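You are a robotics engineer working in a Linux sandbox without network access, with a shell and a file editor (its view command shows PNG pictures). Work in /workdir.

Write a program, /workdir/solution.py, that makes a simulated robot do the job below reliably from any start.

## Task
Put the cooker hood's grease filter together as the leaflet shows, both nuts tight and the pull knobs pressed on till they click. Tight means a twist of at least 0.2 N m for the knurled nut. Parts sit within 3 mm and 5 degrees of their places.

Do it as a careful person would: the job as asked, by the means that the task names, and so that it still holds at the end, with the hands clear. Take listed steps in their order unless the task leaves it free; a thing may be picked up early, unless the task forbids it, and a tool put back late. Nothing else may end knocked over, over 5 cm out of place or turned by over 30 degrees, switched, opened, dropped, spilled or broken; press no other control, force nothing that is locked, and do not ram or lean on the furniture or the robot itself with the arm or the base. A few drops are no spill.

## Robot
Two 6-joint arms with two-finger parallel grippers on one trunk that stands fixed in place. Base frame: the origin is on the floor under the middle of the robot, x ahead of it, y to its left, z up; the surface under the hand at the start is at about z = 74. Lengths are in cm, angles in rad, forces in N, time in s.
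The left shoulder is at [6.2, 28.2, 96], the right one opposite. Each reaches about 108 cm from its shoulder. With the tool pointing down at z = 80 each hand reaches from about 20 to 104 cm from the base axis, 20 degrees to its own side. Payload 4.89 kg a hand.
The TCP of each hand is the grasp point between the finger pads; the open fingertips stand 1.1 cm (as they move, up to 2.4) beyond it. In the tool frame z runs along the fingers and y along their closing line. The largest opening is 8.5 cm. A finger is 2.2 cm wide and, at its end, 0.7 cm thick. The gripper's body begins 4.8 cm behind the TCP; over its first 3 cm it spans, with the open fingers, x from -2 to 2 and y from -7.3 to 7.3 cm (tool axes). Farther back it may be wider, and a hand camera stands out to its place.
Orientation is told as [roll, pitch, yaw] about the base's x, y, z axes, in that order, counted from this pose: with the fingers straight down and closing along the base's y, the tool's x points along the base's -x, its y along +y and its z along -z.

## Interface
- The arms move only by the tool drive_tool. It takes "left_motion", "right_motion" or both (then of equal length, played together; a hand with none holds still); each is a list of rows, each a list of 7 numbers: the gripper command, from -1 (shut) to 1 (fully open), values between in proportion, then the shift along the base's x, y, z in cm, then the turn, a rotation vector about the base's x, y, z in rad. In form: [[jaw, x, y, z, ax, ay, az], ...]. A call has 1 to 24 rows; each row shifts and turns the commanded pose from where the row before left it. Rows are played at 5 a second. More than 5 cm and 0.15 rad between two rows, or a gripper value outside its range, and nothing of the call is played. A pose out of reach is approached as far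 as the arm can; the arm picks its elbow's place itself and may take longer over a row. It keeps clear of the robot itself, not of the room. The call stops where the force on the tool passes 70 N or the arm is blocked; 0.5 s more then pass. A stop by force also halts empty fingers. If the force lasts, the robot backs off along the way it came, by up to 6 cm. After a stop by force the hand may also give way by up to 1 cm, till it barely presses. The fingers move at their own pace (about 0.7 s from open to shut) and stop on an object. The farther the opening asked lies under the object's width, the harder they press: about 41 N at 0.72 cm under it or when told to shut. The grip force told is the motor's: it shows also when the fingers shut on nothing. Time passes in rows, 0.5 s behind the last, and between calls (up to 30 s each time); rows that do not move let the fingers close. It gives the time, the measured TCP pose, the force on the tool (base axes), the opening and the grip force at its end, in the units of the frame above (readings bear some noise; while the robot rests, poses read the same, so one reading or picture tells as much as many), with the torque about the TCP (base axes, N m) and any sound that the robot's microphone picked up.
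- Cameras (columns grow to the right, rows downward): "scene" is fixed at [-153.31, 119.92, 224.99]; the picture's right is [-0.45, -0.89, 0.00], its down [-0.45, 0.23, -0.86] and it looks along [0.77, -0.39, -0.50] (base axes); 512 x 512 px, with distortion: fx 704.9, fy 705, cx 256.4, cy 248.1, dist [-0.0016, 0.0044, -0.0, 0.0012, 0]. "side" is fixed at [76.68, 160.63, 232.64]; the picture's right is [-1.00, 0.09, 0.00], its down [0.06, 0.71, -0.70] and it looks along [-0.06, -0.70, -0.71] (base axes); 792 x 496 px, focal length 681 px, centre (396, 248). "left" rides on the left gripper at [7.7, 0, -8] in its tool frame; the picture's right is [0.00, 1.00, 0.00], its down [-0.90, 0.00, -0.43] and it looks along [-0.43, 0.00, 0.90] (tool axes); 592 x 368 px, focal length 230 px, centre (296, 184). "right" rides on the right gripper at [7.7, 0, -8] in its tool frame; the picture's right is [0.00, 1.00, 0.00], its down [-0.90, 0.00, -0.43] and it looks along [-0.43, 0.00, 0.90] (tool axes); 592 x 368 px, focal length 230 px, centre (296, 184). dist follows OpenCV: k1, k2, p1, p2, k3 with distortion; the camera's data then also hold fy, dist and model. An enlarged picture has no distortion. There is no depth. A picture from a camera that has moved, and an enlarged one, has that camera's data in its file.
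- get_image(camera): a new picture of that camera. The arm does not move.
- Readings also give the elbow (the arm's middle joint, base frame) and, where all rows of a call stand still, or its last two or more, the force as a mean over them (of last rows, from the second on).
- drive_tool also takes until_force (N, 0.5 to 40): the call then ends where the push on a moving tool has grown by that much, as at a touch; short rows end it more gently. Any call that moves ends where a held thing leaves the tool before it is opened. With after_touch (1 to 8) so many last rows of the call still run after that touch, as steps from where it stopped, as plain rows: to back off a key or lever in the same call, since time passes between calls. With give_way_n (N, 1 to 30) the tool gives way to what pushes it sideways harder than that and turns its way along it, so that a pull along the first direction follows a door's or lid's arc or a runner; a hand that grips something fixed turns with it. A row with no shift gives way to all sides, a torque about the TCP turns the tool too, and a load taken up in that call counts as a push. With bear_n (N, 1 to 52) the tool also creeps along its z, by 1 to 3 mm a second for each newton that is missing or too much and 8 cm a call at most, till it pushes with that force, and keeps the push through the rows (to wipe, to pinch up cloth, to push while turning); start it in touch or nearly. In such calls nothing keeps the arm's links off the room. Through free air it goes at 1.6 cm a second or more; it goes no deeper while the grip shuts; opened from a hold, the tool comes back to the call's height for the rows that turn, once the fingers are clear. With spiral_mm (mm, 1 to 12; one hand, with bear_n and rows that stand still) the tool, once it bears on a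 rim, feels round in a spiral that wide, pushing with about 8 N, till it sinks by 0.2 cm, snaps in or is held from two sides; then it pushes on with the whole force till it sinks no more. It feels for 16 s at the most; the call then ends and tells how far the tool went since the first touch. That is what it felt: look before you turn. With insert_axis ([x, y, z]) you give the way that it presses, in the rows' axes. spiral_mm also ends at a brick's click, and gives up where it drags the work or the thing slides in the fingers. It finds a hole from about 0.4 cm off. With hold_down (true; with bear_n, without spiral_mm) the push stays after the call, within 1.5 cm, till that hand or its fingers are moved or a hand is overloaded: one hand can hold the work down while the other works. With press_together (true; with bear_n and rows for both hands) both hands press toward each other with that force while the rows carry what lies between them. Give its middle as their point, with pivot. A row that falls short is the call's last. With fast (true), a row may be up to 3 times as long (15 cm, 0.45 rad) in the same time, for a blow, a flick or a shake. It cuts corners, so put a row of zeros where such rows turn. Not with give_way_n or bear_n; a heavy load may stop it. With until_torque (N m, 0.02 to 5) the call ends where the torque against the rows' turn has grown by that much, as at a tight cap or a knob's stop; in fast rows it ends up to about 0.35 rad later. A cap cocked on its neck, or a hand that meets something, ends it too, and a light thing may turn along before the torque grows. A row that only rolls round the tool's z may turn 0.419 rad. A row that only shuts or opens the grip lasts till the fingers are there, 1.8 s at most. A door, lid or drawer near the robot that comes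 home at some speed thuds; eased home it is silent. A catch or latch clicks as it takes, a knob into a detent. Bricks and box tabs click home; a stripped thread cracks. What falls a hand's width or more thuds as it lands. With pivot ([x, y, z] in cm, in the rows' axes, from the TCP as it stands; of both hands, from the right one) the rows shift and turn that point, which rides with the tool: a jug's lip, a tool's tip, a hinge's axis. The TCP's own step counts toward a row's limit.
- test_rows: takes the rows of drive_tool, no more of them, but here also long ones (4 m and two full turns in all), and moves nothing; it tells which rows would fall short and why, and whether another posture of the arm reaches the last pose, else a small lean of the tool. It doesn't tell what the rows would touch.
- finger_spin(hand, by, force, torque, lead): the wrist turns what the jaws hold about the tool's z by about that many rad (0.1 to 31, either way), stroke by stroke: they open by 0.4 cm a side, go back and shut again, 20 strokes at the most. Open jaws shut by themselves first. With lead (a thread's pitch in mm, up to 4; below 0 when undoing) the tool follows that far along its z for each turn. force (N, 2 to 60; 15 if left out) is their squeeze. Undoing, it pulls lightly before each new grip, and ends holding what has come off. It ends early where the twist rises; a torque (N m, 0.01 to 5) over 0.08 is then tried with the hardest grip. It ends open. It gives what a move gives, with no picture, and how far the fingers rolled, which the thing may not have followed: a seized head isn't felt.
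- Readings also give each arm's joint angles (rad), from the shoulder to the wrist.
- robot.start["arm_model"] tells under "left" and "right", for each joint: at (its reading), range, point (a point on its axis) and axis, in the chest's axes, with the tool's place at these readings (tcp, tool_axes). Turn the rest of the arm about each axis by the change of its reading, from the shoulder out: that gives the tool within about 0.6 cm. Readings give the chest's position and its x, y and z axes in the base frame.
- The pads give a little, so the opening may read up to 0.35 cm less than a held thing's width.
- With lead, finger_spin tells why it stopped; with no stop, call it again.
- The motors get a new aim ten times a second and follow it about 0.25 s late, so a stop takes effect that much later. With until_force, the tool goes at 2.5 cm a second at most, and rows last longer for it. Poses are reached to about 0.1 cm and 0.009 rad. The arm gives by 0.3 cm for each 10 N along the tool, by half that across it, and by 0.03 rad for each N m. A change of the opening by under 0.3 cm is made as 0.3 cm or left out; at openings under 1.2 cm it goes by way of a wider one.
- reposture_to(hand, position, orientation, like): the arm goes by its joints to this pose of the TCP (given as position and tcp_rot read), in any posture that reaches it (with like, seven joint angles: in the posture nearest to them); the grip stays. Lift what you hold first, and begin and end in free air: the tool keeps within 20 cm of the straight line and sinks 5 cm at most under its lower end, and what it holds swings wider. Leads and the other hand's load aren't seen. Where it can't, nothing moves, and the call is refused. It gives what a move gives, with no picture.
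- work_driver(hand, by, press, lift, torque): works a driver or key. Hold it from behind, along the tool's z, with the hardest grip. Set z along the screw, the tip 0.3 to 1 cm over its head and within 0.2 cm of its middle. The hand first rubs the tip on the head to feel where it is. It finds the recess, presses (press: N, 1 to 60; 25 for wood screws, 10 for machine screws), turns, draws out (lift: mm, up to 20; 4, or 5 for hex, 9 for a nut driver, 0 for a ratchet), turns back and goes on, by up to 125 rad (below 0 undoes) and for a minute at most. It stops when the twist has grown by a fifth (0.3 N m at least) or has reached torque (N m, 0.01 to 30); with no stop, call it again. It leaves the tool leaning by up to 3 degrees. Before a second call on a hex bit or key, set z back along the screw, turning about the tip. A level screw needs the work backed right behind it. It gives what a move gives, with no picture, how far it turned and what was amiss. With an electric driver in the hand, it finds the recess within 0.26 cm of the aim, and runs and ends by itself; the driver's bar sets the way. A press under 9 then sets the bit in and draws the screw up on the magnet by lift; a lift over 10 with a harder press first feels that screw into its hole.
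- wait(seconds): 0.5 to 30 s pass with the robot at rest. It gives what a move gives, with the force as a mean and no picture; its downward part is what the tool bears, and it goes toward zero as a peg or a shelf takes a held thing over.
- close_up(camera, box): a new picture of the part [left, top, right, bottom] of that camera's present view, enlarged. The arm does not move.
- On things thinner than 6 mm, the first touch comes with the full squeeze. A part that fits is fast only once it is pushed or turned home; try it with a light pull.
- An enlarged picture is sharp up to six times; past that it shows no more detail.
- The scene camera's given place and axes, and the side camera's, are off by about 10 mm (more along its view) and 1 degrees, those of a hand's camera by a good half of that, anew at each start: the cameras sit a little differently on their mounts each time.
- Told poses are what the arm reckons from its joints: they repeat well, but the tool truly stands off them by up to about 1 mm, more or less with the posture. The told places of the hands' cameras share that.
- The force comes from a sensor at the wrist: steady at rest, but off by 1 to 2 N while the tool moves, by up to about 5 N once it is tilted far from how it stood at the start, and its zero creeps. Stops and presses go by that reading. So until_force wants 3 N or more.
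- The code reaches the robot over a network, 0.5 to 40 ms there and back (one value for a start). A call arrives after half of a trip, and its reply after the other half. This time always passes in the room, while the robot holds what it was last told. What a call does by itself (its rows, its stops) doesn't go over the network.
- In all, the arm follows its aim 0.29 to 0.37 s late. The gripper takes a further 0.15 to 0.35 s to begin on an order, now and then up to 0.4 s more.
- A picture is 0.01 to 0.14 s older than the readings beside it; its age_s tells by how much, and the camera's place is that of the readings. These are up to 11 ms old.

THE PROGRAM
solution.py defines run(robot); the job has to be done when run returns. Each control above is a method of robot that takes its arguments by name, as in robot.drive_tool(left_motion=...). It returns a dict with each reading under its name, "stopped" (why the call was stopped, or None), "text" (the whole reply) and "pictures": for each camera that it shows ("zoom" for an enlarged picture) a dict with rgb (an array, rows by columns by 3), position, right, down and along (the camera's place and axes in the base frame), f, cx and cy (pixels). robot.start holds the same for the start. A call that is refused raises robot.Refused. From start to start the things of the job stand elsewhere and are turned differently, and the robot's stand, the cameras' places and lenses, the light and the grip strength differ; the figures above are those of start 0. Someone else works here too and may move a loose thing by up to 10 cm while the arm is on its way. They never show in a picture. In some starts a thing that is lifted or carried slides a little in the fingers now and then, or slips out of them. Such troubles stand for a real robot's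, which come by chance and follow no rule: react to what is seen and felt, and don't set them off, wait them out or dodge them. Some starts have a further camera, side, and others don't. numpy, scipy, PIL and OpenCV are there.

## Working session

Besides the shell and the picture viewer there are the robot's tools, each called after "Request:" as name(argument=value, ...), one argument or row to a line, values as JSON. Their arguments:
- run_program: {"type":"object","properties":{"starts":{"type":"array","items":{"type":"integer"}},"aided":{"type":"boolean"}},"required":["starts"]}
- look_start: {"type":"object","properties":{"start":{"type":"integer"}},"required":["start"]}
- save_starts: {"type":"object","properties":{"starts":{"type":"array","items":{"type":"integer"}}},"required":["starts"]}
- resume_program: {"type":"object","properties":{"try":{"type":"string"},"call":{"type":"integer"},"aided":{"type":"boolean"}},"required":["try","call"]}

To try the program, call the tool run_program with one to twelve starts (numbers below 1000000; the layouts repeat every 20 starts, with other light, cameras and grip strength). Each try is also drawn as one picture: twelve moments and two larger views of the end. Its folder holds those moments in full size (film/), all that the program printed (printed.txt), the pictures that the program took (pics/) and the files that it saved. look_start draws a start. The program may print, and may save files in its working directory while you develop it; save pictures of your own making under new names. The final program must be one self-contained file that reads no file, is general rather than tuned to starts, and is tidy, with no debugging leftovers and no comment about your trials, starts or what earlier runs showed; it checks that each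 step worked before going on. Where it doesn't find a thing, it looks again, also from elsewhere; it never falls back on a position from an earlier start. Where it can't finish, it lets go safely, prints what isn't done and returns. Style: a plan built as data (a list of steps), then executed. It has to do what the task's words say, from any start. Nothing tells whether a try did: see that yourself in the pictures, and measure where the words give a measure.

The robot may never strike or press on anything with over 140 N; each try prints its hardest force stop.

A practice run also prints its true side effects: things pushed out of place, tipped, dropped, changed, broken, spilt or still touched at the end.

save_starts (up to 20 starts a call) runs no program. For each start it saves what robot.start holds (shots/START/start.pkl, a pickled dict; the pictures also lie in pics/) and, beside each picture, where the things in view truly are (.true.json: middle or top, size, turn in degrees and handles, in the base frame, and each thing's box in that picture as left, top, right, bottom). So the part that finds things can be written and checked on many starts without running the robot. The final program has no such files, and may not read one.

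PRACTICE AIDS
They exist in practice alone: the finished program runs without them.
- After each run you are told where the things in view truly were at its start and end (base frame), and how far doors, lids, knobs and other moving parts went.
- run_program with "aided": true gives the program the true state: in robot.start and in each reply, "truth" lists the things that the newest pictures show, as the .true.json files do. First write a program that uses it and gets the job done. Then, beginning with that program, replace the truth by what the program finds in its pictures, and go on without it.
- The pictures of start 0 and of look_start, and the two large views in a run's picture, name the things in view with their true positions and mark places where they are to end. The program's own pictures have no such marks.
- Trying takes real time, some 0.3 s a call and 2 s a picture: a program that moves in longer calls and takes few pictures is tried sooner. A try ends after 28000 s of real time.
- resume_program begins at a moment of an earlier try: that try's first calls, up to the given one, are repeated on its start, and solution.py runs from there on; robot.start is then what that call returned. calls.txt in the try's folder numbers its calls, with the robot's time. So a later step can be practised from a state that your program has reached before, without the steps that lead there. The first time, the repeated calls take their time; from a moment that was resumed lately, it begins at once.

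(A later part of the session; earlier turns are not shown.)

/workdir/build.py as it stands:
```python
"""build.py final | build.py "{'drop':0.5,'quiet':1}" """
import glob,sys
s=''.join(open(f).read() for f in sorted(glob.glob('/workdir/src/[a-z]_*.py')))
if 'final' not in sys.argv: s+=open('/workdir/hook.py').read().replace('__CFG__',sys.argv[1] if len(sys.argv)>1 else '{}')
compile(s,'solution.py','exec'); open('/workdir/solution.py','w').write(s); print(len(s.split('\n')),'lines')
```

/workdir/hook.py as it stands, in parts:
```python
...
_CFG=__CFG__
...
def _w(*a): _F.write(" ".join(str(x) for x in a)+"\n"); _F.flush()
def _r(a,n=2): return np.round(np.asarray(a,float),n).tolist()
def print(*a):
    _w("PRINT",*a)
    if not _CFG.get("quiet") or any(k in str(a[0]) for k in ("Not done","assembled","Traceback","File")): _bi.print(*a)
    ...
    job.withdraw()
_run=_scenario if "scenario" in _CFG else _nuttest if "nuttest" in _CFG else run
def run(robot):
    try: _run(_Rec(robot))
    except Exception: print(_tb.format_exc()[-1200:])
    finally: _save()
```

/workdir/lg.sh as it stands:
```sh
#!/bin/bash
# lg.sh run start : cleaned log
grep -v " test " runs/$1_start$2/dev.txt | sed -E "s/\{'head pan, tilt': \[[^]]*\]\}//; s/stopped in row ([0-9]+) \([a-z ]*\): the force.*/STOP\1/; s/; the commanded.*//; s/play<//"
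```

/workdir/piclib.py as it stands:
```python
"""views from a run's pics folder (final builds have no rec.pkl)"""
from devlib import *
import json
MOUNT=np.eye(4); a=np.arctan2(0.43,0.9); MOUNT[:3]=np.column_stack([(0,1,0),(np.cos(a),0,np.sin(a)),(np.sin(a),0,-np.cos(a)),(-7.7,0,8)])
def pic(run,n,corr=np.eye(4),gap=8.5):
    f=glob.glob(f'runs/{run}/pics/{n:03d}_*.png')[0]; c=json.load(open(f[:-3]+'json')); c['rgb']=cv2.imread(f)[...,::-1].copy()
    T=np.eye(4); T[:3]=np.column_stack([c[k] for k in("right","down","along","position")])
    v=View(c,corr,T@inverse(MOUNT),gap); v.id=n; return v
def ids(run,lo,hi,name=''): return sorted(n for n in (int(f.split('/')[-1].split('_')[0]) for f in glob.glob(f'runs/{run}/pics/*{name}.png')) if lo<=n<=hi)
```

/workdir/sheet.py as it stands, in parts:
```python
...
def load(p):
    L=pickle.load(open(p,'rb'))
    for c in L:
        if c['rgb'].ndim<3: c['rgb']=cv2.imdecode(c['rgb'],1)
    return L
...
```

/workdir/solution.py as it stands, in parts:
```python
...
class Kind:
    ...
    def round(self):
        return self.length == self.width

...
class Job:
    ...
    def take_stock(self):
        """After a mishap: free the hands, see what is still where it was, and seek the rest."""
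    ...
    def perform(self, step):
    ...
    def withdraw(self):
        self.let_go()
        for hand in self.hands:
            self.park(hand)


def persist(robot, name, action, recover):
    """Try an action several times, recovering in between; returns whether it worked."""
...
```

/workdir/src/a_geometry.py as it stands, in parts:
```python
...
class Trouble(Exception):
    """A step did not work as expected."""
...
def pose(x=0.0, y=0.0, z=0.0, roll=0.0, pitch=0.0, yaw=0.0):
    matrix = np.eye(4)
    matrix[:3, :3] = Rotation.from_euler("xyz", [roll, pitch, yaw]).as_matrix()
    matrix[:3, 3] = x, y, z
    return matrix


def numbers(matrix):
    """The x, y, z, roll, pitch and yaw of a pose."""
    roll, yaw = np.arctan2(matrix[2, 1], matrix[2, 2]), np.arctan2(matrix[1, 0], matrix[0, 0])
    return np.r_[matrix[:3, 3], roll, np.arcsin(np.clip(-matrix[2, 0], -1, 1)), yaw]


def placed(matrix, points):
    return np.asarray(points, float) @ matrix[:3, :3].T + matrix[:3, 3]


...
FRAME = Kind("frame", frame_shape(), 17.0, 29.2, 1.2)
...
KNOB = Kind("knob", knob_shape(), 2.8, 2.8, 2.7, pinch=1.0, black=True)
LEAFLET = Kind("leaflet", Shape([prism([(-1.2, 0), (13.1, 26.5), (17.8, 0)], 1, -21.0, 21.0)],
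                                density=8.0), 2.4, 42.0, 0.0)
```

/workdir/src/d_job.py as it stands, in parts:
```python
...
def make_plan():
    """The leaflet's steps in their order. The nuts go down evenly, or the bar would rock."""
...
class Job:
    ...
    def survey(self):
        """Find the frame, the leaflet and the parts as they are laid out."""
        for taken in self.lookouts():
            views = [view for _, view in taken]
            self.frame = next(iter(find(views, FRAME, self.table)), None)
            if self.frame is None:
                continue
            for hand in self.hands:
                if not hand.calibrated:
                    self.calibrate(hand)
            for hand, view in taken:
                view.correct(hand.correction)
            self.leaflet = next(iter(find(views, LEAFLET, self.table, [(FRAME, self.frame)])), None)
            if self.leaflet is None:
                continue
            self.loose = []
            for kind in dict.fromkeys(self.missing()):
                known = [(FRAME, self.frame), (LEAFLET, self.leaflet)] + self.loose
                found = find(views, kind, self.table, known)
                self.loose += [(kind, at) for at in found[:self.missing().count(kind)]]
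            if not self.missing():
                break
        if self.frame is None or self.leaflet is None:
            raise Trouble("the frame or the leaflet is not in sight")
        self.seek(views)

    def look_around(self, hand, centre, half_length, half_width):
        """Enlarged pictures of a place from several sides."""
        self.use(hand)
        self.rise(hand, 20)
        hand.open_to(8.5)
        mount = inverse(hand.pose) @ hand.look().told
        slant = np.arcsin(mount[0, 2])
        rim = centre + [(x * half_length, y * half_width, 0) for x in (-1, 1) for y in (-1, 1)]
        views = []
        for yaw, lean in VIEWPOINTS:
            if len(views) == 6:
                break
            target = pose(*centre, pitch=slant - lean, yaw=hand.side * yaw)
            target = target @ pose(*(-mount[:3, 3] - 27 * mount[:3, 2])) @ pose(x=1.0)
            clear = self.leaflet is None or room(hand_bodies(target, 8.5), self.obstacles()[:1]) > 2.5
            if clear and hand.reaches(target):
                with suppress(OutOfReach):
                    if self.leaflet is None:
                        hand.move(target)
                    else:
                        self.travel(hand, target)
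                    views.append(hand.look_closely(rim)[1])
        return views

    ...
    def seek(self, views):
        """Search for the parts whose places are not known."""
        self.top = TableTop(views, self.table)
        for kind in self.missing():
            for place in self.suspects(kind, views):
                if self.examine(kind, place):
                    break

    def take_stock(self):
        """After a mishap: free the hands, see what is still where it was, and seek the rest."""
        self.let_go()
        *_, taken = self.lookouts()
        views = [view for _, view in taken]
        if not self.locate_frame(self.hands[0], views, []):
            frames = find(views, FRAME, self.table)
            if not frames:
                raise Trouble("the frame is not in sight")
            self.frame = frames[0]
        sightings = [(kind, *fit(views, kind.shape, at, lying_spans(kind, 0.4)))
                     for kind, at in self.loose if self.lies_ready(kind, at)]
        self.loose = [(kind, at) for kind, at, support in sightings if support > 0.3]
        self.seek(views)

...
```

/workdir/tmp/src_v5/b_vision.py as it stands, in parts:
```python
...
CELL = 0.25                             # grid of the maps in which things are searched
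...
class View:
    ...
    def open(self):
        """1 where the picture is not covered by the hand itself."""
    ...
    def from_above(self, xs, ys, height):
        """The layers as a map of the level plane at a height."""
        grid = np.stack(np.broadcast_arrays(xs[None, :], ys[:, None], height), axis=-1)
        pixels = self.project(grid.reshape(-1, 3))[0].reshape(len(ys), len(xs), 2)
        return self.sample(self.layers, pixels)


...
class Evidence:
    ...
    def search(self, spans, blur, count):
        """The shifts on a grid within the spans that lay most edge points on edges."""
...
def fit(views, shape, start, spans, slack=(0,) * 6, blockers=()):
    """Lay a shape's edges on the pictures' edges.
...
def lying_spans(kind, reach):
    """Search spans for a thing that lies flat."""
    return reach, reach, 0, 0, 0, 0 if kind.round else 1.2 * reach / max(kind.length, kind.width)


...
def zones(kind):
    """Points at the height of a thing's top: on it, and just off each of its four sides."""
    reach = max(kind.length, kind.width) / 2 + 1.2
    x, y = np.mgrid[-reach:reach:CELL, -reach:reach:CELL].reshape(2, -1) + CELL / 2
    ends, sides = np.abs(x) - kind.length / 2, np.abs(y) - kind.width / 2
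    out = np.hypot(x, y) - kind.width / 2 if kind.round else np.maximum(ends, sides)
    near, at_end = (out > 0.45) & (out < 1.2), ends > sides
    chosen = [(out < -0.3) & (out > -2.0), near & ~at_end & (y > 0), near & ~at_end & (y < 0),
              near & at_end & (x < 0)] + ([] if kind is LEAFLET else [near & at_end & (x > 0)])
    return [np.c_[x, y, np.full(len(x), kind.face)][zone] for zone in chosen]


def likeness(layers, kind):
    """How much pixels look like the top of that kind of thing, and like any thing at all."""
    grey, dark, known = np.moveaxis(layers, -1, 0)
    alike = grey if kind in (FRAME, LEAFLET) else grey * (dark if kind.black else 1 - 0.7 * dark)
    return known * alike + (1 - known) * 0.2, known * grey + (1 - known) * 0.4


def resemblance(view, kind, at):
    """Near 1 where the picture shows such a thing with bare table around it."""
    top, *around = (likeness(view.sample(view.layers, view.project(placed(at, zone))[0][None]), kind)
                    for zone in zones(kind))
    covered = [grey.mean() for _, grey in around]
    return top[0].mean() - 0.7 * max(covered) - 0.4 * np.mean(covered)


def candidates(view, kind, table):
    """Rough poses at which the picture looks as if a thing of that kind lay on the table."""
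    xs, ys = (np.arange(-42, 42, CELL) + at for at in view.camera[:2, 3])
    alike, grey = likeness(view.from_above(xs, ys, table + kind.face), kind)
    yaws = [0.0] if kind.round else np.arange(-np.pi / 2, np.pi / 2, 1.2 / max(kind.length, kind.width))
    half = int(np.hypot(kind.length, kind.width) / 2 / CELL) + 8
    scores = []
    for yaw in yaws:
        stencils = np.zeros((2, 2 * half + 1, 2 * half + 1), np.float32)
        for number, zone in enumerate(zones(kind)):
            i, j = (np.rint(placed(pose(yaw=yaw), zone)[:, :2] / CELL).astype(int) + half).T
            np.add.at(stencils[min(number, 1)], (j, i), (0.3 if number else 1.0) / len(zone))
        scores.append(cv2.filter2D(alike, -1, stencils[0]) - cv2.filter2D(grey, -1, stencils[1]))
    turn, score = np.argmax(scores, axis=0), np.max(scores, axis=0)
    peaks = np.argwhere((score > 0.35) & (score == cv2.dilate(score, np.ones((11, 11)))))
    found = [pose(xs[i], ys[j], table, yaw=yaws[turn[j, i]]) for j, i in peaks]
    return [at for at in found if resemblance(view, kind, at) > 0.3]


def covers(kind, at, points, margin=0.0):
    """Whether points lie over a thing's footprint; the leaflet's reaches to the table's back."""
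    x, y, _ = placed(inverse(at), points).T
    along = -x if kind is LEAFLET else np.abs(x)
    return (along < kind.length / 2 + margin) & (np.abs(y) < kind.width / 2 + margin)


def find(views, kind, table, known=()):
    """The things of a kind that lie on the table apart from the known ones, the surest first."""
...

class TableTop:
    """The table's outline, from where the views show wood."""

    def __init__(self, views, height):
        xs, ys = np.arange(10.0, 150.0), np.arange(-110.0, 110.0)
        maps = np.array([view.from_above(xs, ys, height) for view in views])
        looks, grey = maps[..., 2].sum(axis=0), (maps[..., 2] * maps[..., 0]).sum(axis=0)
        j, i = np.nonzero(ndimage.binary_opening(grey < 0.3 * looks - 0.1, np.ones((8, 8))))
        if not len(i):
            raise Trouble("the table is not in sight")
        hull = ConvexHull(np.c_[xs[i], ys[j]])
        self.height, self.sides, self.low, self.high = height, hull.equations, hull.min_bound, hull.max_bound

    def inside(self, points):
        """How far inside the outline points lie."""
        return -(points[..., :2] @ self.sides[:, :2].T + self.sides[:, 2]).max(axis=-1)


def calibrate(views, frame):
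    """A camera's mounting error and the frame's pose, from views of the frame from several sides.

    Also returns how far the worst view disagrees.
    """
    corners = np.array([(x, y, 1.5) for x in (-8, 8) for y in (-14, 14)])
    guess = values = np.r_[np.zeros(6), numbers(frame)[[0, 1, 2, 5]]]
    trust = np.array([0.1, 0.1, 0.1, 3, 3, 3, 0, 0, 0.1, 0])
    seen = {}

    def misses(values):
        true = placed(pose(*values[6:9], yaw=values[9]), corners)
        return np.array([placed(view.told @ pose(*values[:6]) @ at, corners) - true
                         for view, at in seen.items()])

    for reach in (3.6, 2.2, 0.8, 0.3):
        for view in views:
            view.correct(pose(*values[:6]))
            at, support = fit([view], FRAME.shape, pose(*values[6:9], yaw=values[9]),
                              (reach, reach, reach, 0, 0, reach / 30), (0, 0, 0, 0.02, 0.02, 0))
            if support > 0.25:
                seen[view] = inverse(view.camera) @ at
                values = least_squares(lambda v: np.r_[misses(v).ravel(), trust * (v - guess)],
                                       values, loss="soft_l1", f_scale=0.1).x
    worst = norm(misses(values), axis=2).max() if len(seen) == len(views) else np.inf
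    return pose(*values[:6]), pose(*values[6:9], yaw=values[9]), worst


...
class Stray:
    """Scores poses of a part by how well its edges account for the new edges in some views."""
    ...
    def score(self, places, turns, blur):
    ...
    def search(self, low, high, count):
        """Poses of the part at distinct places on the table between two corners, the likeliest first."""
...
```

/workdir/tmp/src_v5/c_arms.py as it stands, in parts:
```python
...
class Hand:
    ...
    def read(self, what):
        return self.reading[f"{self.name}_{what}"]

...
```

```bash
cd /workdir; cp -r src tmp/src_v5b 2>/dev/null; python3 - <<'EOF'
p='/workdir/src/b_vision.py'; s=open(p).read()
old=s[s.index('class TableTop:'):s.index('def calibrate(')]
new='''class TableTop:
    """The table's outline and its bare parts, from where the views show wood."""

    def __init__(self, views, height):
        self.xs, self.ys = np.arange(10.0, 150.0), np.arange(-110.0, 110.0)
        grey, _, known = np.moveaxis([view.from_above(self.xs, self.ys, height) for view in views], -1, 0)
        self.bare = (known * (1 - grey)).max(axis=0)
        wooden = (known * grey).sum(axis=0) < 0.3 * known.sum(axis=0) - 0.1
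        j, i = np.nonzero(ndimage.binary_opening(wooden, np.ones((8, 8))))
        if not len(i):
            raise Trouble("the table is not in sight")
        hull = ConvexHull(np.c_[self.xs[i], self.ys[j]])
        self.height, self.sides, self.low, self.high = height, hull.equations, hull.min_bound, hull.max_bound

    def inside(self, points):
        """How far inside the outline points lie."""
        return -(points[..., :2] @ self.sides[:, :2].T + self.sides[:, 2]).max(axis=-1)


def find_leaflet(views, top):
    """The leaflet hides a broad patch of the table from all views, with wood before and beside it."""
    x, y = np.mgrid[-5:11:0.5, -25:25.1:0.5].reshape(2, -1)
    within, abreast = np.abs(y) < 20.3, (x > -1) & (x < 4)
    chosen = within & (x > -0.6), within & (x < -1.9), abreast & (y > 22), abreast & (y < -22)
    patches = [np.c_[x, y, 0 * x][zone] for zone in chosen]
    yaws, scores = np.arange(-np.pi, np.pi, 0.04), []
    for yaw in yaws:
        hidden, *around = (cv2.filter2D(top.bare, -1, stencil(patch, yaw, 1.0)) for patch in patches)
        scores.append(np.min(around, axis=0) + np.mean(around, axis=0) - 3 * hidden)
    turn, j, i = np.unravel_index(np.argmax(scores), np.shape(scores))
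    rough = pose(top.xs[i], top.ys[j], top.height, yaw=yaws[turn])
    at, support = fit(views, LEAFLET.shape, rough, lying_spans(LEAFLET, 1.5))
    top.debug = np.array(scores), rough, support
    return at if scores[turn][j, i] > 1.0 and support > 0.2 else None


'''
s=s.replace(old,new)
old=s[s.index('def candidates('):s.index('def covers(')]
new='''def stencil(points, yaw, cell):
    """A kernel that gives a map's mean over some points, turned by an angle."""
    cells = np.rint(placed(pose(yaw=yaw), points)[:, :2] / cell).astype(int)
    half = np.abs(cells).max()
    kernel = np.zeros((2 * half + 1, 2 * half + 1), np.float32)
    np.add.at(kernel, (half + cells[:, 1], half + cells[:, 0]), 1 / len(points))
    return kernel


'''+old
s=s.replace(old,new)
open(p,'w').write(s)
EOF
cat > t18.py <<'EOF'
from piclib import *
S=pickle.load(open('tmp/surveys.pkl','rb'))
for R,(ns,cal) in sorted(S.items(),key=lambda kv:int(kv[0].split('start')[1])%20):
    if len(sys.argv)>1 and not any(a in R for a in sys.argv[1:]): continue
    views=[pic(R,n,cal[i>2][0]) for i,n in enumerate(ns)]; table=(cal[0][1][2,3]+cal[1][1][2,3])/2
    t=time.process_time(); top=TableTop(views,table); L=find_leaflet(views,top); sc,rough,sup=top.debug
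    m=sc.max(axis=0); far=np.hypot(top.xs[None,:]-rough[0,3],top.ys[:,None]-rough[1,3])>10
    print(R,int(R.split('start')[1])%20,None if L is None else numbers(L)[[0,1,5]],'rough',numbers(rough)[[0,1,5]],'score %.2f other %.2f sup %.2f'%(m.max(),m[far].max(),sup),'%.1fs'%(time.process_time()-t),flush=True)
EOF
python3 t18.py
```

```text
021_start0 0 [93.849 17.499 -0.001] rough [94.    18.    -0.022] score 1.90 other 1.10 sup 0.51 1.2s
014_start1 1 [86.359  4.889 -0.003] rough [87.     5.    -0.022] score 1.95 other 1.14 sup 0.51 1.2s
021_start1 1 [86.386  4.879 -0.003] rough [87.     5.    -0.022] score 1.95 other 1.13 sup 0.53 1.2s
032_start101 1 [86.55   5.008 -0.003] rough [87.     5.    -0.022] score 1.94 other 1.10 sup 0.49 1.2s
016_start2 2 [98.294  5.091 -0.043] rough [98.     5.    -0.022] score 1.94 other 1.06 sup 0.46 1.2s
019_start22 2 [98.168  5.14  -0.042] rough [98.     5.    -0.022] score 1.97 other 1.11 sup 0.53 1.2s
032_start102 2 [98.199  5.111 -0.04 ] rough [98.     5.    -0.022] score 1.93 other 1.07 sup 0.46 1.2s
016_start3 3 [88.49  -3.874  0.008] rough [89.    -4.     0.018] score 1.95 other 1.12 sup 0.49 1.2s
017_start3 3 [88.489 -3.877  0.007] rough [89.    -4.     0.018] score 1.95 other 1.12 sup 0.49 1.2s
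018_start3 3 [88.502 -3.883  0.007] rough [89.    -4.     0.018] score 1.95 other 1.12 sup 0.48 1.2s
019_start23 3 [88.356 -3.81   0.007] rough [89.    -4.     0.018] score 1.94 other 1.10 sup 0.50 1.1s
020_start3 3 [88.487 -3.888  0.008] rough [89.    -4.     0.018] score 1.95 other 1.12 sup 0.49 1.2s
032_start103 3 [88.483 -3.904  0.007] rough [89.    -4.     0.018] score 1.94 other 1.11 sup 0.51 1.2s
014_start4 4 [86.087 -6.929  0.084] rough [86.    -7.     0.098] score 1.94 other 1.07 sup 0.48 1.2s
021_start4 4 [86.042 -6.91   0.083] rough [86.    -7.     0.098] score 1.94 other 1.08 sup 0.48 1.2s
030_start4 4 [86.063 -6.912  0.083] rough [86.    -7.     0.098] score 1.94 other 1.07 sup 0.47 1.2s
031_start4 4 [86.07  -6.906  0.083] rough [86.    -7.     0.098] score 1.94 other 1.07 sup 0.48 1.2s
014_start5 5 [89.36  11.248 -0.08 ] rough [89.    11.    -0.062] score 1.96 other 1.15 sup 0.52 1.1s
021_start5 5 [89.362 11.254 -0.08 ] rough [89.    11.    -0.062] score 1.96 other 1.15 sup 0.53 1.1s
016_start6 6 [97.049  7.853  0.066] rough [97.     8.     0.058] score 1.93 other 1.11 sup 0.46 1.2s
019_start26 6 [96.943  7.679  0.069] rough [97.     8.     0.058] score 1.90 other 1.15 sup 0.39 1.2s
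032_start106 6 [97.008  7.806  0.067] rough [97.     8.     0.058] score 1.89 other 1.07 sup 0.47 1.2s
016_start7 7 [95.584 11.361 -0.038] rough [96.    12.    -0.022] score 1.91 other 0.96 sup 0.44 1.1s
019_start27 7 [95.431 11.287 -0.039] rough [96.    11.    -0.022] score 1.89 other 0.97 sup 0.42 1.2s
032_start107 7 [95.599 11.343 -0.04 ] rough [96.    12.    -0.062] score 1.92 other 0.98 sup 0.55 1.1s
014_start8 8 [88.878 -8.527 -0.023] rough [89.    -9.    -0.022] score 1.96 other 1.09 sup 0.50 1.2s
021_start8 8 [88.86  -8.528 -0.024] rough [89.    -9.    -0.022] score 1.95 other 1.09 sup 0.52 1.1s
016_start9 9 [82.6    0.482 -0.005] rough [83.     1.    -0.022] score 1.91 other 1.06 sup 0.45 1.1s
019_start29 9 [82.641  0.399 -0.004] rough [83.     0.    -0.022] score 1.95 other 1.07 sup 0.44 1.2s
031_start29 9 [82.546  0.442 -0.005] rough [83.     0.     0.018] score 1.95 other 1.08 sup 0.43 1.2s
032_start109 9 [82.734  0.433 -0.006] rough [83.     1.    -0.022] score 1.90 other 1.06 sup 0.40 1.2s
016_start10 10 [94.025 -1.491 -0.171] rough [94.    -1.    -0.182] score 1.96 other 1.12 sup 0.52 1.1s
021_start10 10 [94.024 -1.498 -0.171] rough [94.    -1.    -0.182] score 1.96 other 1.11 sup 0.53 1.1s
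015_start11 11 [88.785  6.794 -0.039] rough [89.     7.    -0.022] score 1.95 other 1.12 sup 0.42 1.2s
021_start11 11 [88.808  6.829 -0.044] rough [89.     7.    -0.022] score 1.95 other 1.10 sup 0.41 1.2s
017_start12 12 [94.084 11.227  0.198] rough [94.    11.     0.218] score 1.91 other 1.04 sup 0.50 1.1s
020_start12 12 [94.09  11.269  0.198] rough [94.    11.     0.218] score 1.90 other 1.03 sup 0.49 1.1s
016_start13 13 [95.255  5.533  0.06 ] rough [95.     6.     0.058] score 1.92 other 1.13 sup 0.49 1.1s
019_start33 13 [95.105  5.546  0.06 ] rough [95.     6.     0.058] score 1.94 other 1.09 sup 0.46 1.2s
030_start33 13 [95.121  5.578  0.061] rough [95.     6.     0.058] score 1.94 other 1.09 sup 0.47 1.2s
031_start33 13 [95.081  5.589  0.06 ] rough [95.     6.     0.058] score 1.94 other 1.09 sup 0.48 1.2s
015_start14 14 [85.984  3.57  -0.097] rough [86.     3.    -0.062] score 1.76 other 1.02 sup 0.49 1.2s
021_start14 14 [86.02   3.565 -0.098] rough [87.     4.    -0.062] score 1.76 other 1.02 sup 0.49 1.2s
031_start14 14 [85.994  3.596 -0.097] rough [86.     3.    -0.062] score 1.76 other 1.02 sup 0.50 1.2s
018_start15 15 [93.564 -8.664 -0.182] rough [94.    -8.    -0.182] score 1.95 other 0.99 sup 0.49 1.1s
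020_start15 15 [93.6   -8.648 -0.182] rough [94.    -8.    -0.182] score 1.95 other 0.99 sup 0.46 1.2s
015_start16 16 [91.225 -6.124 -0.028] rough [91.    -6.    -0.022] score 1.95 other 1.05 sup 0.52 1.1s
015_start17 17 [101.285   5.902   0.004] rough [101.      6.      0.018] score 1.94 other 1.09 sup 0.44 1.1s
019_start37 17 [101.23    5.916   0.004] rough [102.      6.      0.018] score 1.94 other 1.10 sup 0.41 1.2s
032_start117 17 [101.442   5.883   0.006] rough [102.      6.      0.018] score 1.97 other 1.11 sup 0.41 1.2s
018_start18 18 [81.807  1.051 -0.081] rough [82.     1.    -0.062] score 1.95 other 1.11 sup 0.42 1.2s
020_start18 18 [81.84   1.068 -0.081] rough [82.     1.    -0.062] score 1.95 other 1.10 sup 0.41 1.3s
015_start19 19 [93.238  1.289 -0.026] rough [93.     2.    -0.022] score 1.97 other 0.99 sup 0.53 1.2s
019_start39 19 [92.988  1.334 -0.028] rough [93.     2.    -0.022] score 1.96 other 0.97 sup 0.49 1.2s
032_start119 19 [93.033  1.252 -0.027] rough [93.     2.    -0.022] score 1.98 other 1.00 sup 0.54 1.3s
```

```bash
cd /workdir; python3 - <<'EOF'
p='/workdir/src/b_vision.py'; s=open(p).read()
def rep(a,b):
    global s
    assert s.count(a)==1,a
    s=s.replace(a,b)
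rep('''    top.debug = np.array(scores), rough, support
''','')
rep("scores[turn][j, i] > 1.0 and","scores[turn][j, i] > 1.3 and")
rep("stencil(patch, yaw, 1.0))","stencil(patch, yaw, 1.0, 28))")
rep('''def stencil(points, yaw, cell):
    """A kernel that gives a map's mean over some points, turned by an angle."""
    cells = np.rint(placed(pose(yaw=yaw), points)[:, :2] / cell).astype(int)
    half = np.abs(cells).max()
    kernel = np.zeros((2 * half + 1, 2 * half + 1), np.float32)
    np.add.at(kernel, (half + cells[:, 1], half + cells[:, 0]), 1 / len(points))
    return kernel
''','''def stencil(points, yaw, cell, half):
    """A kernel, half cells in radius, that gives a map's mean over some points turned by an angle."""
    i, j = (np.rint(placed(pose(yaw=yaw), points)[:, :2] / cell).astype(int) + half).T
    kernel = np.zeros((2 * half + 1, 2 * half + 1), np.float32)
    np.add.at(kernel, (j, i), 1 / len(points))
    return kernel
''')
rep('''        stencils = np.zeros((2, 2 * half + 1, 2 * half + 1), np.float32)
        for number, zone in enumerate(zones(kind)):
            i, j = (np.rint(placed(pose(yaw=yaw), zone)[:, :2] / CELL).astype(int) + half).T
            np.add.at(stencils[min(number, 1)], (j, i), (0.3 if number else 1.0) / len(zone))
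        scores.append(cv2.filter2D(alike, -1, stencils[0]) - cv2.filter2D(grey, -1, stencils[1]))
''','''        top, *around = (stencil(zone, yaw, CELL, half) for zone in zones(kind))
        scores.append(cv2.filter2D(alike, -1, top) - 0.3 * cv2.filter2D(grey, -1, sum(around)))
''')
rep('''near & at_end & (x < 0)] + ([] if kind is LEAFLET else [near & at_end & (x > 0)])''','''near & at_end & (x < 0), near & at_end & (x > 0)]''')
rep("grey if kind in (FRAME, LEAFLET) else","grey if kind is FRAME else")
open(p,'w').write(s)

p='/workdir/src/d_job.py'; s=open(p).read()
rep('''            self.leaflet = next(iter(find(views, LEAFLET, self.table, [(FRAME, self.frame)])), None)
''','''            self.map_table(views)
''')
rep('''    def look_around(self''','''    def map_table(self, views):
        self.top = TableTop(views, self.table)
        leaflet = find_leaflet(views, self.top)
        if leaflet is not None:
            self.leaflet = leaflet

    def look_around(self''')
rep('''        """Search for the parts whose places are not known."""
        self.top = TableTop(views, self.table)
''','''        """Search for the parts whose places are not known."""
''')
rep('''            self.frame = frames[0]
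''','''            self.frame = frames[0]
        self.map_table(views)
''')
open(p,'w').write(s)
EOF
cat > t19.py <<'EOF'
from piclib import *
R='032_start102'
cl,cr,fl,fr,_,table=pickle.load(open('tmp/cal102.pkl','rb'))
plan=make_plan()
L_all=ids(R,570,1200,'t'); Z=set(ids(R,570,1200,'zoom'))
L_all=[n for n in L_all if n+1 not in Z]
rounds=[L_all[i:i+17] for i in range(0,len(L_all)-16,17)]
for k,ns in enumerate(rounds[:3]):
    left=set(ids(R,570,1200,'left'))
    views=[pic(R,n,cl,1.0) if n in left else pic(R,n,cr,8.5 if k==0 else 3.25) for n in ns[:16]]
    top=TableTop(views,table); L=find_leaflet(views,top); print(ns,'leaflet',numbers(L))
    known=[(LEAFLET.shape,L),(FRAME.shape,fr)]+[(s.kind.shape,fr@s.seat) for s in plan[:-1] if s.adds]
    t=time.process_time(); st=Stray(views,KNOB,known,top)
    for at in st.search(top.low,top.high,80000)[:5]: print(numbers(at),st.score(placed(at,[KNOB.middle]),Rotation.from_matrix([at[:3,:3]]),0.04))
    print(time.process_time()-t)
    for v in views:
        for c in candidates(v,KNOB,table):
            at,sup=fit([v],KNOB.shape,c,lying_spans(KNOB,0.7)); print('  cand',v.id,numbers(at)[:2],'sup %.2f res %.2f'%(sup,resemblance(v,KNOB,at)))
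EOF
python3 t19.py
```

```text
[581, 584, 587, 591, 594, 598, 602, 605, 608, 611, 614, 618, 621, 624, 627, 630, 633] leaflet [98.217  5.203 74.011  0.    -0.    -0.039]
[107.645  32.699  75.257   0.901  -0.809  -0.504] [0.401]
24.958230455
  cand 608 [106.266  31.709] sup 0.57 res 0.17
[734, 737, 740, 745, 748, 751, 755, 758, 761, 764, 767, 771, 774, 777, 780, 783, 786] leaflet [99.125  5.306 74.011  0.    -0.    -0.011]
[107.487  32.809  74.827   0.822   0.591  -1.408] [0.414]
26.629360561
  cand 761 [106.288  31.695] sup 0.62 res 0.15
[831, 834, 837, 841, 844, 847, 852, 855, 858, 861, 864, 868, 871, 874, 877, 880, 882] leaflet [100.036   5.276  74.011   0.     -0.      0.022]
[107.76   32.807  75.317   0.889  -0.877  -0.451] [0.406]
26.878722730000007
  cand 858 [106.304  31.685] sup 0.58 res 0.16
```

```bash
cd /workdir; python3 - <<'EOF'
p='/workdir/hook.py'; s=open(p).read()
s=s.replace('''_run=_scenario if''','''def _resume(robot):
    job=Job(robot,make_plan()); n,cl,cr,fl,fr=_CFG["resume"]
    for hand,c,f in zip(job.hands,(cl,cr),(fl,fr)): hand.correction,hand.table,hand.calibrated=pose(*c),f[2],True; hand.jaw=-1.0 if hand.gap<0.5 else 1.0
    job.frame=pose(*fr); job.done=job.plan[:n]; job.take_stock()
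    for step in job.plan[n:]:
        if not persist(robot,step.name,lambda:job.perform(step),job.take_stock): break
    job.withdraw(); print("assembled" if len(job.done)==len(job.plan) else "Not done")
_fl=find_leaflet
def find_leaflet(*a):
    r=_fl(*a); _w("FIND leaflet",None if r is None else _r(numbers(r)[[0,1,5]])); return r
_run=_resume if "resume" in _CFG else _scenario if''')
open(p,'w').write(s)
EOF
python3 - <<'EOF'
from piclib import *
import subprocess
cl,cr,fl,fr,_,table=pickle.load(open('tmp/cal102.pkl','rb'))
cfg={'resume':(16,*[np.round(numbers(x),4).tolist() for x in (cl,cr,fl,fr)])}
print(cfg); print(subprocess.run(['python3','build.py',repr(cfg)],capture_output=True,text=True))
EOF
```

```text
{'resume': (16, [-0.0877, 0.2035, 0.3214, 0.0016, 0.0018, -0.0141], [-0.2499, -0.1128, -0.8497, -0.0039, 0.0052, 0.0052], [69.354, 6.5446, 73.9635, 0.0, -0.0, 0.116], [69.2854, 6.5438, 74.0589, 0.0, -0.0, 0.1169])}
CompletedProcess(args=['python3', 'build.py', "{'resume': (16, [-0.0877, 0.2035, 0.3214, 0.0016, 0.0018, -0.0141], [-0.2499, -0.1128, -0.8497, -0.0039, 0.0052, 0.0052], [69.354, 6.5446, 73.9635, 0.0, -0.0, 0.116], [69.2854, 6.5438, 74.0589, 0.0, -0.0, 0.1169])}"], returncode=0, stdout='1714 lines\n', stderr='')
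```

Request:
resume_program(
  try="032_start102",
  call=526,
)

```text
start 102: the program ran to its end; ended at 1387 s after 175 calls; force stops 0; side effects: none; picture: runs/033_start102/film.png
truly, at the start (base frame, cm): filter frame middle [69.3, 6.6, 76.4], turned -83.0 degrees; grease trough middle [61.7, 26.8, 74.7], turned -92.0 degrees; grease trough middle [61.0, 32.5, 74.7], turned -90.0 degrees; grease trough middle [58.3, 41.3, 74.7], turned -122.0 degrees; grease trough middle [77.8, 25.7, 74.7], turned -94.0 degrees; grease trough middle [75.8, 39.1, 74.7], turned -137.0 degrees; grease trough middle [80.3, 52.6, 74.7], turned 115.0 degrees; baffle middle [62.9, -13.4, 74.7], turned -85.0 degrees; baffle middle [68.5, -21.4, 74.7], turned -82.0 degrees; baffle middle [63.8, -31.6, 74.7], turned -60.0 degrees; baffle middle [90.0, -11.0, 74.7], turned 176.0 degrees; baffle middle [82.9, -21.4, 74.7], turned -179.0 degrees; clamp bar middle [53.6, 6.1, 75.0], turned 97.0 degrees; knurled nut middle [78.4, -32.6, 74.7], turned 93.0 degrees; pull knob middle [86.2, 16.0, 75.4], turned 83.0 degrees; knurled nut middle [89.0, -25.3, 74.7], turned 153.0 degrees
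truly, at the end (base frame, cm): filter frame middle [69.3, 6.6, 76.4], turned -83.0 degrees; grease trough middle [68.7, 12.6, 75.1], turned -83.0 degrees; grease trough middle [69.1, 8.7, 75.1], turned -83.0 degrees; grease trough middle [70.1, 0.8, 75.1], turned -83.0 degrees; grease trough middle [68.1, 16.6, 75.1], turned -83.0 degrees; grease trough middle [69.5, 4.7, 75.1], turned -83.0 degrees; grease trough middle [70.5, -3.3, 75.1], turned 97.0 degrees; baffle middle [70.3, -1.3, 75.8], turned -83.0 degrees; baffle middle [69.2, 6.7, 75.8], turned -83.0 degrees; baffle middle [68.3, 14.6, 75.8], turned -83.0 degrees; baffle middle [69.8, 2.6, 75.8], turned 97.0 degrees; baffle middle [68.8, 10.6, 75.8], turned -83.0 degrees; clamp bar middle [69.3, 6.6, 77.5], turned 97.0 degrees; knurled nut middle [67.7, 20.0, 78.2], turned -13.0 degrees; pull knob middle [70.0, 0.7, 78.9], turned 90.0 degrees; knurled nut middle [71.0, -6.8, 78.2], turned 124.0 degrees
assembled
```

```bash
cd /workdir; ./lg.sh 033 102 | cut -c1-200 | grep -v -E "lookouts|look_around|rise" | head -90; ls runs/033_start102/pics | grep png | sort -n | tail -24 | tr '\n' ' '
```

```text
12 t=1167 move<park<use l [44.05, 47.97, 105.89] [-0.003, 0.0, 0.0] gap 8.52 F [0.1, -0.4, -0.2] M [0.08, -0.03, 0.01]   
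22 t=1176 move<park<use r [44.09, -48.02, 105.99] [-0.002, -0.002, 0.002] gap 8.52 F [0.7, -0.4, 0.0] M [0.06, 0.11, -0.02]   
38 t=1190 move<park<use l [43.95, 47.96, 105.98] [-0.002, 0.002, 0.0] gap 8.52 F [0.1, -0.5, 0.5] M [0.09, -0.02, 0.01]   
   fit#0 locate_frame frame sup 0.51 d [-0.011, 0.106, 0.09, 0.0, -0.0, 0.005] at [69.262, 6.648, 74.053, 0.0, -0.0, 0.122]
   fit#1 find_leaflet leaflet sup 0.47 d [0.231, 0.099, 0.0, 0.0, -0.0, -0.019] at [98.233, 5.094, 74.011, 0.0, -0.0, -0.04]
FIND leaflet [98.23, 5.09, -0.04]
54 t=1232 move<park<use r [43.96, -48.03, 106.05] [0.002, 0.0, 0.001] gap 8.52 F [0.5, -1.3, -0.1] M [0.19, 0.07, -0.02]   
STRAY#0 pinpoint knob 4 views 4s [106.24, 31.76, 73.96, 0.0, 0.0, -1.7] at [106.0, 31.7, 76.2] [[0.187, 0.591], [0.183, 0.588], [0.184, 0.582]]
STEP knob at +6 call 75 mem 340 cpu 33
80 t=1259 move<park<use l [44.13, 48.02, 105.92] [-0.003, -0.002, -0.005] gap 8.52 F [0.0, -0.7, 0.2] M [0.12, -0.03, 0.01]   
103 t=1263 open_to<rearrange<put_right l [44.13, 48.01, 105.93] [-0.003, 0.0, -0.005] gap 4.45 F [0.0, -0.9, 0.0] M [0.15, -0.03, 0.01]   
104 t=1269 move<travel<rearrange l [103.41, 32.63, 80.65] [0.003, -0.599, -0.274] gap 4.45 F [-0.7, -1.5, 0.8] M [0.2, -0.01, 0.13]   
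105 t=1270 move<travel<rearrange l [103.41, 32.62, 80.65] [0.005, -0.599, -0.274] gap 4.45 F [-0.9, -1.8, 0.6] M [0.23, -0.06, 0.16]   
106 t=1273 feel<rearrange<put_right l [105.57, 32.09, 77.29] [0.005, -0.599, -0.274] gap 4.45 F [-0.5, -1.2, 1.1] M [0.17, 0.03, 0.1]   
107 t=1275 open_to<close_on<rearrange l [105.57, 32.07, 77.29] [0.005, -0.599, -0.274] gap 2.76 F [-1.0, -1.1, 1.2] M [0.17, -0.06, 0.12]   
108 t=1277 move<rearrange<put_right l [105.54, 32.17, 80.32] [0.005, -0.599, -0.274] gap 2.76 F [-0.3, -1.3, 0.3] M [0.17, -0.01, 0.08]   
110 t=1283 move<travel<set_down l [57.25, -13.76, 85.26] [-0.001, -0.6, 0.0] gap 2.76 F [-1.0, -1.1, 0.2] M [0.13, -0.1, 0.09]   
111 t=1285 move<travel<set_down l [59.7, -13.92, 80.83] [-0.002, -0.602, 0.0] gap 2.76 F [-0.6, -1.1, 0.6] M [0.14, -0.02, 0.1]   
112 t=1289 feel<set_down<rearrange l [59.72, -13.92, 77.31] [-0.002, -0.602, 0.0] gap 2.76 F [-0.8, -0.9, 3.9] M [0.14, -0.07, 0.08]   
113 t=1291 open_to<release<set_down l [59.72, -13.93, 77.19] [-0.002, -0.602, 0.0] gap 3.8 F [-0.7, -1.1, 0.9] M [0.13, -0.02, 0.09]   
114 t=1293 move<release<set_down l [57.2, -13.84, 80.91] [-0.002, -0.602, 0.0] gap 3.8 F [-0.1, -1.6, 1.4] M [0.19, 0.09, 0.12]   
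116 t=1300 move<park<use l [44.01, 47.94, 105.97] [-0.004, 0.002, -0.005] gap 3.8 F [-0.1, -0.7, -0.1] M [0.12, -0.05, 0.0]   
STRAY#1 pinpoint knob 6 views 6s [60.35, -13.95, 74.08, 0.0, 0.0, 1.5] at [60.5, -14.0, 74.0] [[0.256, 0.716], [0.255, 0.714], [0.253, 0.716]]
144 t=1334 move<park<use r [43.94, -47.98, 106.06] [0.005, -0.002, 0.001] gap 8.52 F [0.2, -0.7, -0.3] M [0.11, 0.03, -0.03]   
146 t=1337 open_to<pick<fetch l [44.03, 47.94, 105.97] [-0.002, 0.002, -0.005] gap 4.39 F [-0.7, -0.2, 0.8] M [0.05, -0.15, -0.01]   
147 t=1342 move<travel<pick l [60.49, -13.86, 83.35] [0.003, 0.004, -0.077] gap 4.39 F [0.0, -0.7, 0.3] M [0.1, -0.04, 0.01]   
148 t=1343 move<travel<pick l [60.5, -13.87, 83.35] [0.003, 0.004, -0.077] gap 4.39 F [0.3, -0.6, 0.1] M [0.11, 0.0, 0.01]   
   fit#2 sight knob sup 0.62 d [0.1, 0.007, 0.0, 0.0, -0.0, -0.0] at [60.452, -13.95, 73.964, 0.0, -0.0, -0.073]
150 t=1344 move<pick<fetch l [60.58, -13.86, 81.38] [0.003, 0.004, -0.077] gap 4.39 F [-0.7, -0.5, -0.7] M [0.08, -0.13, 0.01]   
151 t=1347 feel<pick<fetch l [60.52, -13.89, 77.42] [0.003, 0.004, -0.077] gap 4.39 F [0.3, -0.5, 0.0] M [0.09, 0.0, 0.0]   
   fit#3 sight knob sup 0.67 d [-0.007, -0.021, 0.0, 0.0, -0.0, -0.0] at [60.443, -13.971, 73.964, 0.0, -0.0, -0.073]
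154 t=1348 move<pick<fetch l [60.53, -13.89, 77.45] [0.003, 0.004, -0.077] gap 4.39 F [0.2, -0.6, 0.1] M [0.1, -0.02, 0.01]   
155 t=1351 open_to<close_on<pick l [60.55, -13.9, 77.36] [0.003, 0.004, -0.077] gap 2.72 F [0.7, -0.1, 0.2] M [0.02, 0.06, 0.01]   
156 t=1354 move<travel<insert l [64.73, 12.12, 84.0] [0.001, -0.002, 0.118] gap 2.72 F [-0.1, -0.1, 0.2] M [0.05, -0.05, 0.0]   
   fit#4 measure_grip knob sup 0.55 d [0.019, -0.021, -0.023, 0.0, 0.001, -0.0] at [64.671, 12.095, 80.581, 0.001, -0.001, 0.118]
   fit#5 locate_frame frame sup 0.50 d [0.039, -0.033, 0.02, 0.0, -0.0, -0.001] at [69.305, 6.62, 73.983, 0.0, -0.0, 0.121]
159 t=1357 move<travel<insert l [68.71, 12.61, 82.41] [0.001, -0.002, 0.118] gap 2.72 F [0.7, 0.5, 0.2] M [-0.06, 0.06, 0.01]   
   fit#6 locate_frame frame sup 0.55 d [0.003, 0.016, 0.017, 0.0, -0.0, -0.0] at [69.306, 6.636, 73.981, 0.0, -0.0, 0.121]
162 t=1358 move<settle<insert l [68.72, 12.61, 82.43] [0.001, -0.002, 0.118] gap 2.72 F [0.6, 0.8, 0.4] M [-0.08, 0.04, 0.0]   
163 t=1359 move<settle<insert l [68.72, 12.61, 82.43] [0.001, -0.002, 0.118] gap 2.72 F [0.8, 0.5, 0.4] M [-0.06, 0.07, 0.01]   
164 t=1360 move<settle<insert l [68.62, 12.61, 82.44] [0.001, -0.002, 0.118] gap 2.72 F [0.3, 0.1, 0.5] M [0.0, 0.01, 0.0]   
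165 t=1364 feel<insert<bring l [68.64, 12.61, 80.97] [0.001, -0.002, 0.118] gap 2.72 F [0.1, -0.5, 0.8] M [0.07, -0.03, 0.02] STOP14
166 t=1366 open_to<release<press_home l [68.65, 12.61, 80.97] [0.001, -0.002, 0.118] gap 3.08 F [0.1, -0.6, -0.1] M [0.1, -0.02, 0.01]   
167 t=1368 move<release<press_home l [68.66, 12.6, 85.47] [0.001, -0.002, 0.118] gap 3.08 F [-0.1, -0.2, -1.1] M [0.05, -0.06, 0.0]   
168 t=1370 open_to<press_home<perform l [68.66, 12.6, 85.46] [0.001, -0.002, 0.118] gap 0.0 F [-0.4, -0.4, -1.6] M [0.09, -0.1, 0.0]   
169 t=1371 move<press_home<perform l [68.57, 12.54, 83.32] [0.001, -0.002, 0.118] gap 0.0 F [-0.5, -0.3, 0.3] M [0.08, -0.11, 0.01]   
170 t=1376 press_home<perform<_dump l [68.57, 12.53, 82.64] [0.001, -0.004, 0.118] gap 0.0 F [-12.7, 4.8, 50.3] M [0.15, 0.39, -0.01]  {'heard': 'snap'} 
171 t=1378 move<press_home<perform l [68.57, 12.54, 84.78] [0.001, -0.002, 0.118] gap 0.0 F [-0.7, 0.7, -1.2] M [-0.08, -0.15, -0.01]   
172 t=1380 move<press_home<perform l [68.59, 12.54, 87.15] [0.001, -0.002, 0.118] gap 0.0 F [-1.5, 0.2, -1.1] M [-0.03, -0.26, -0.01]   
173 t=1382 open_to<let_go<withdraw l [68.58, 12.54, 87.16] [0.001, -0.002, 0.118] gap 1.0 F [-1.7, 0.0, -0.7] M [0.01, -0.29, -0.01]   
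175 t=1387 move<park<withdraw l [43.93, 48.03, 105.98] [-0.002, -0.003, 0.004] gap 1.0 F [-0.4, -0.1, 0.1] M [0.03, -0.1, 0.0]   
PRINT assembled
648_left.png 649_zoom.png 652_left.png 653_zoom.png 697_right.png 701_right.png 702_zoom.png 705_right.png 706_zoom.png 709_right.png 710_zoom.png 713_right.png 714_zoom.png 717_right.png 718_zoom.png 721_right.png 722_zoom.png 729_left.png 732_left.png 733_zoom.png 737_left.png 738_zoom.png 740_left.png 741_zoom.png 
```

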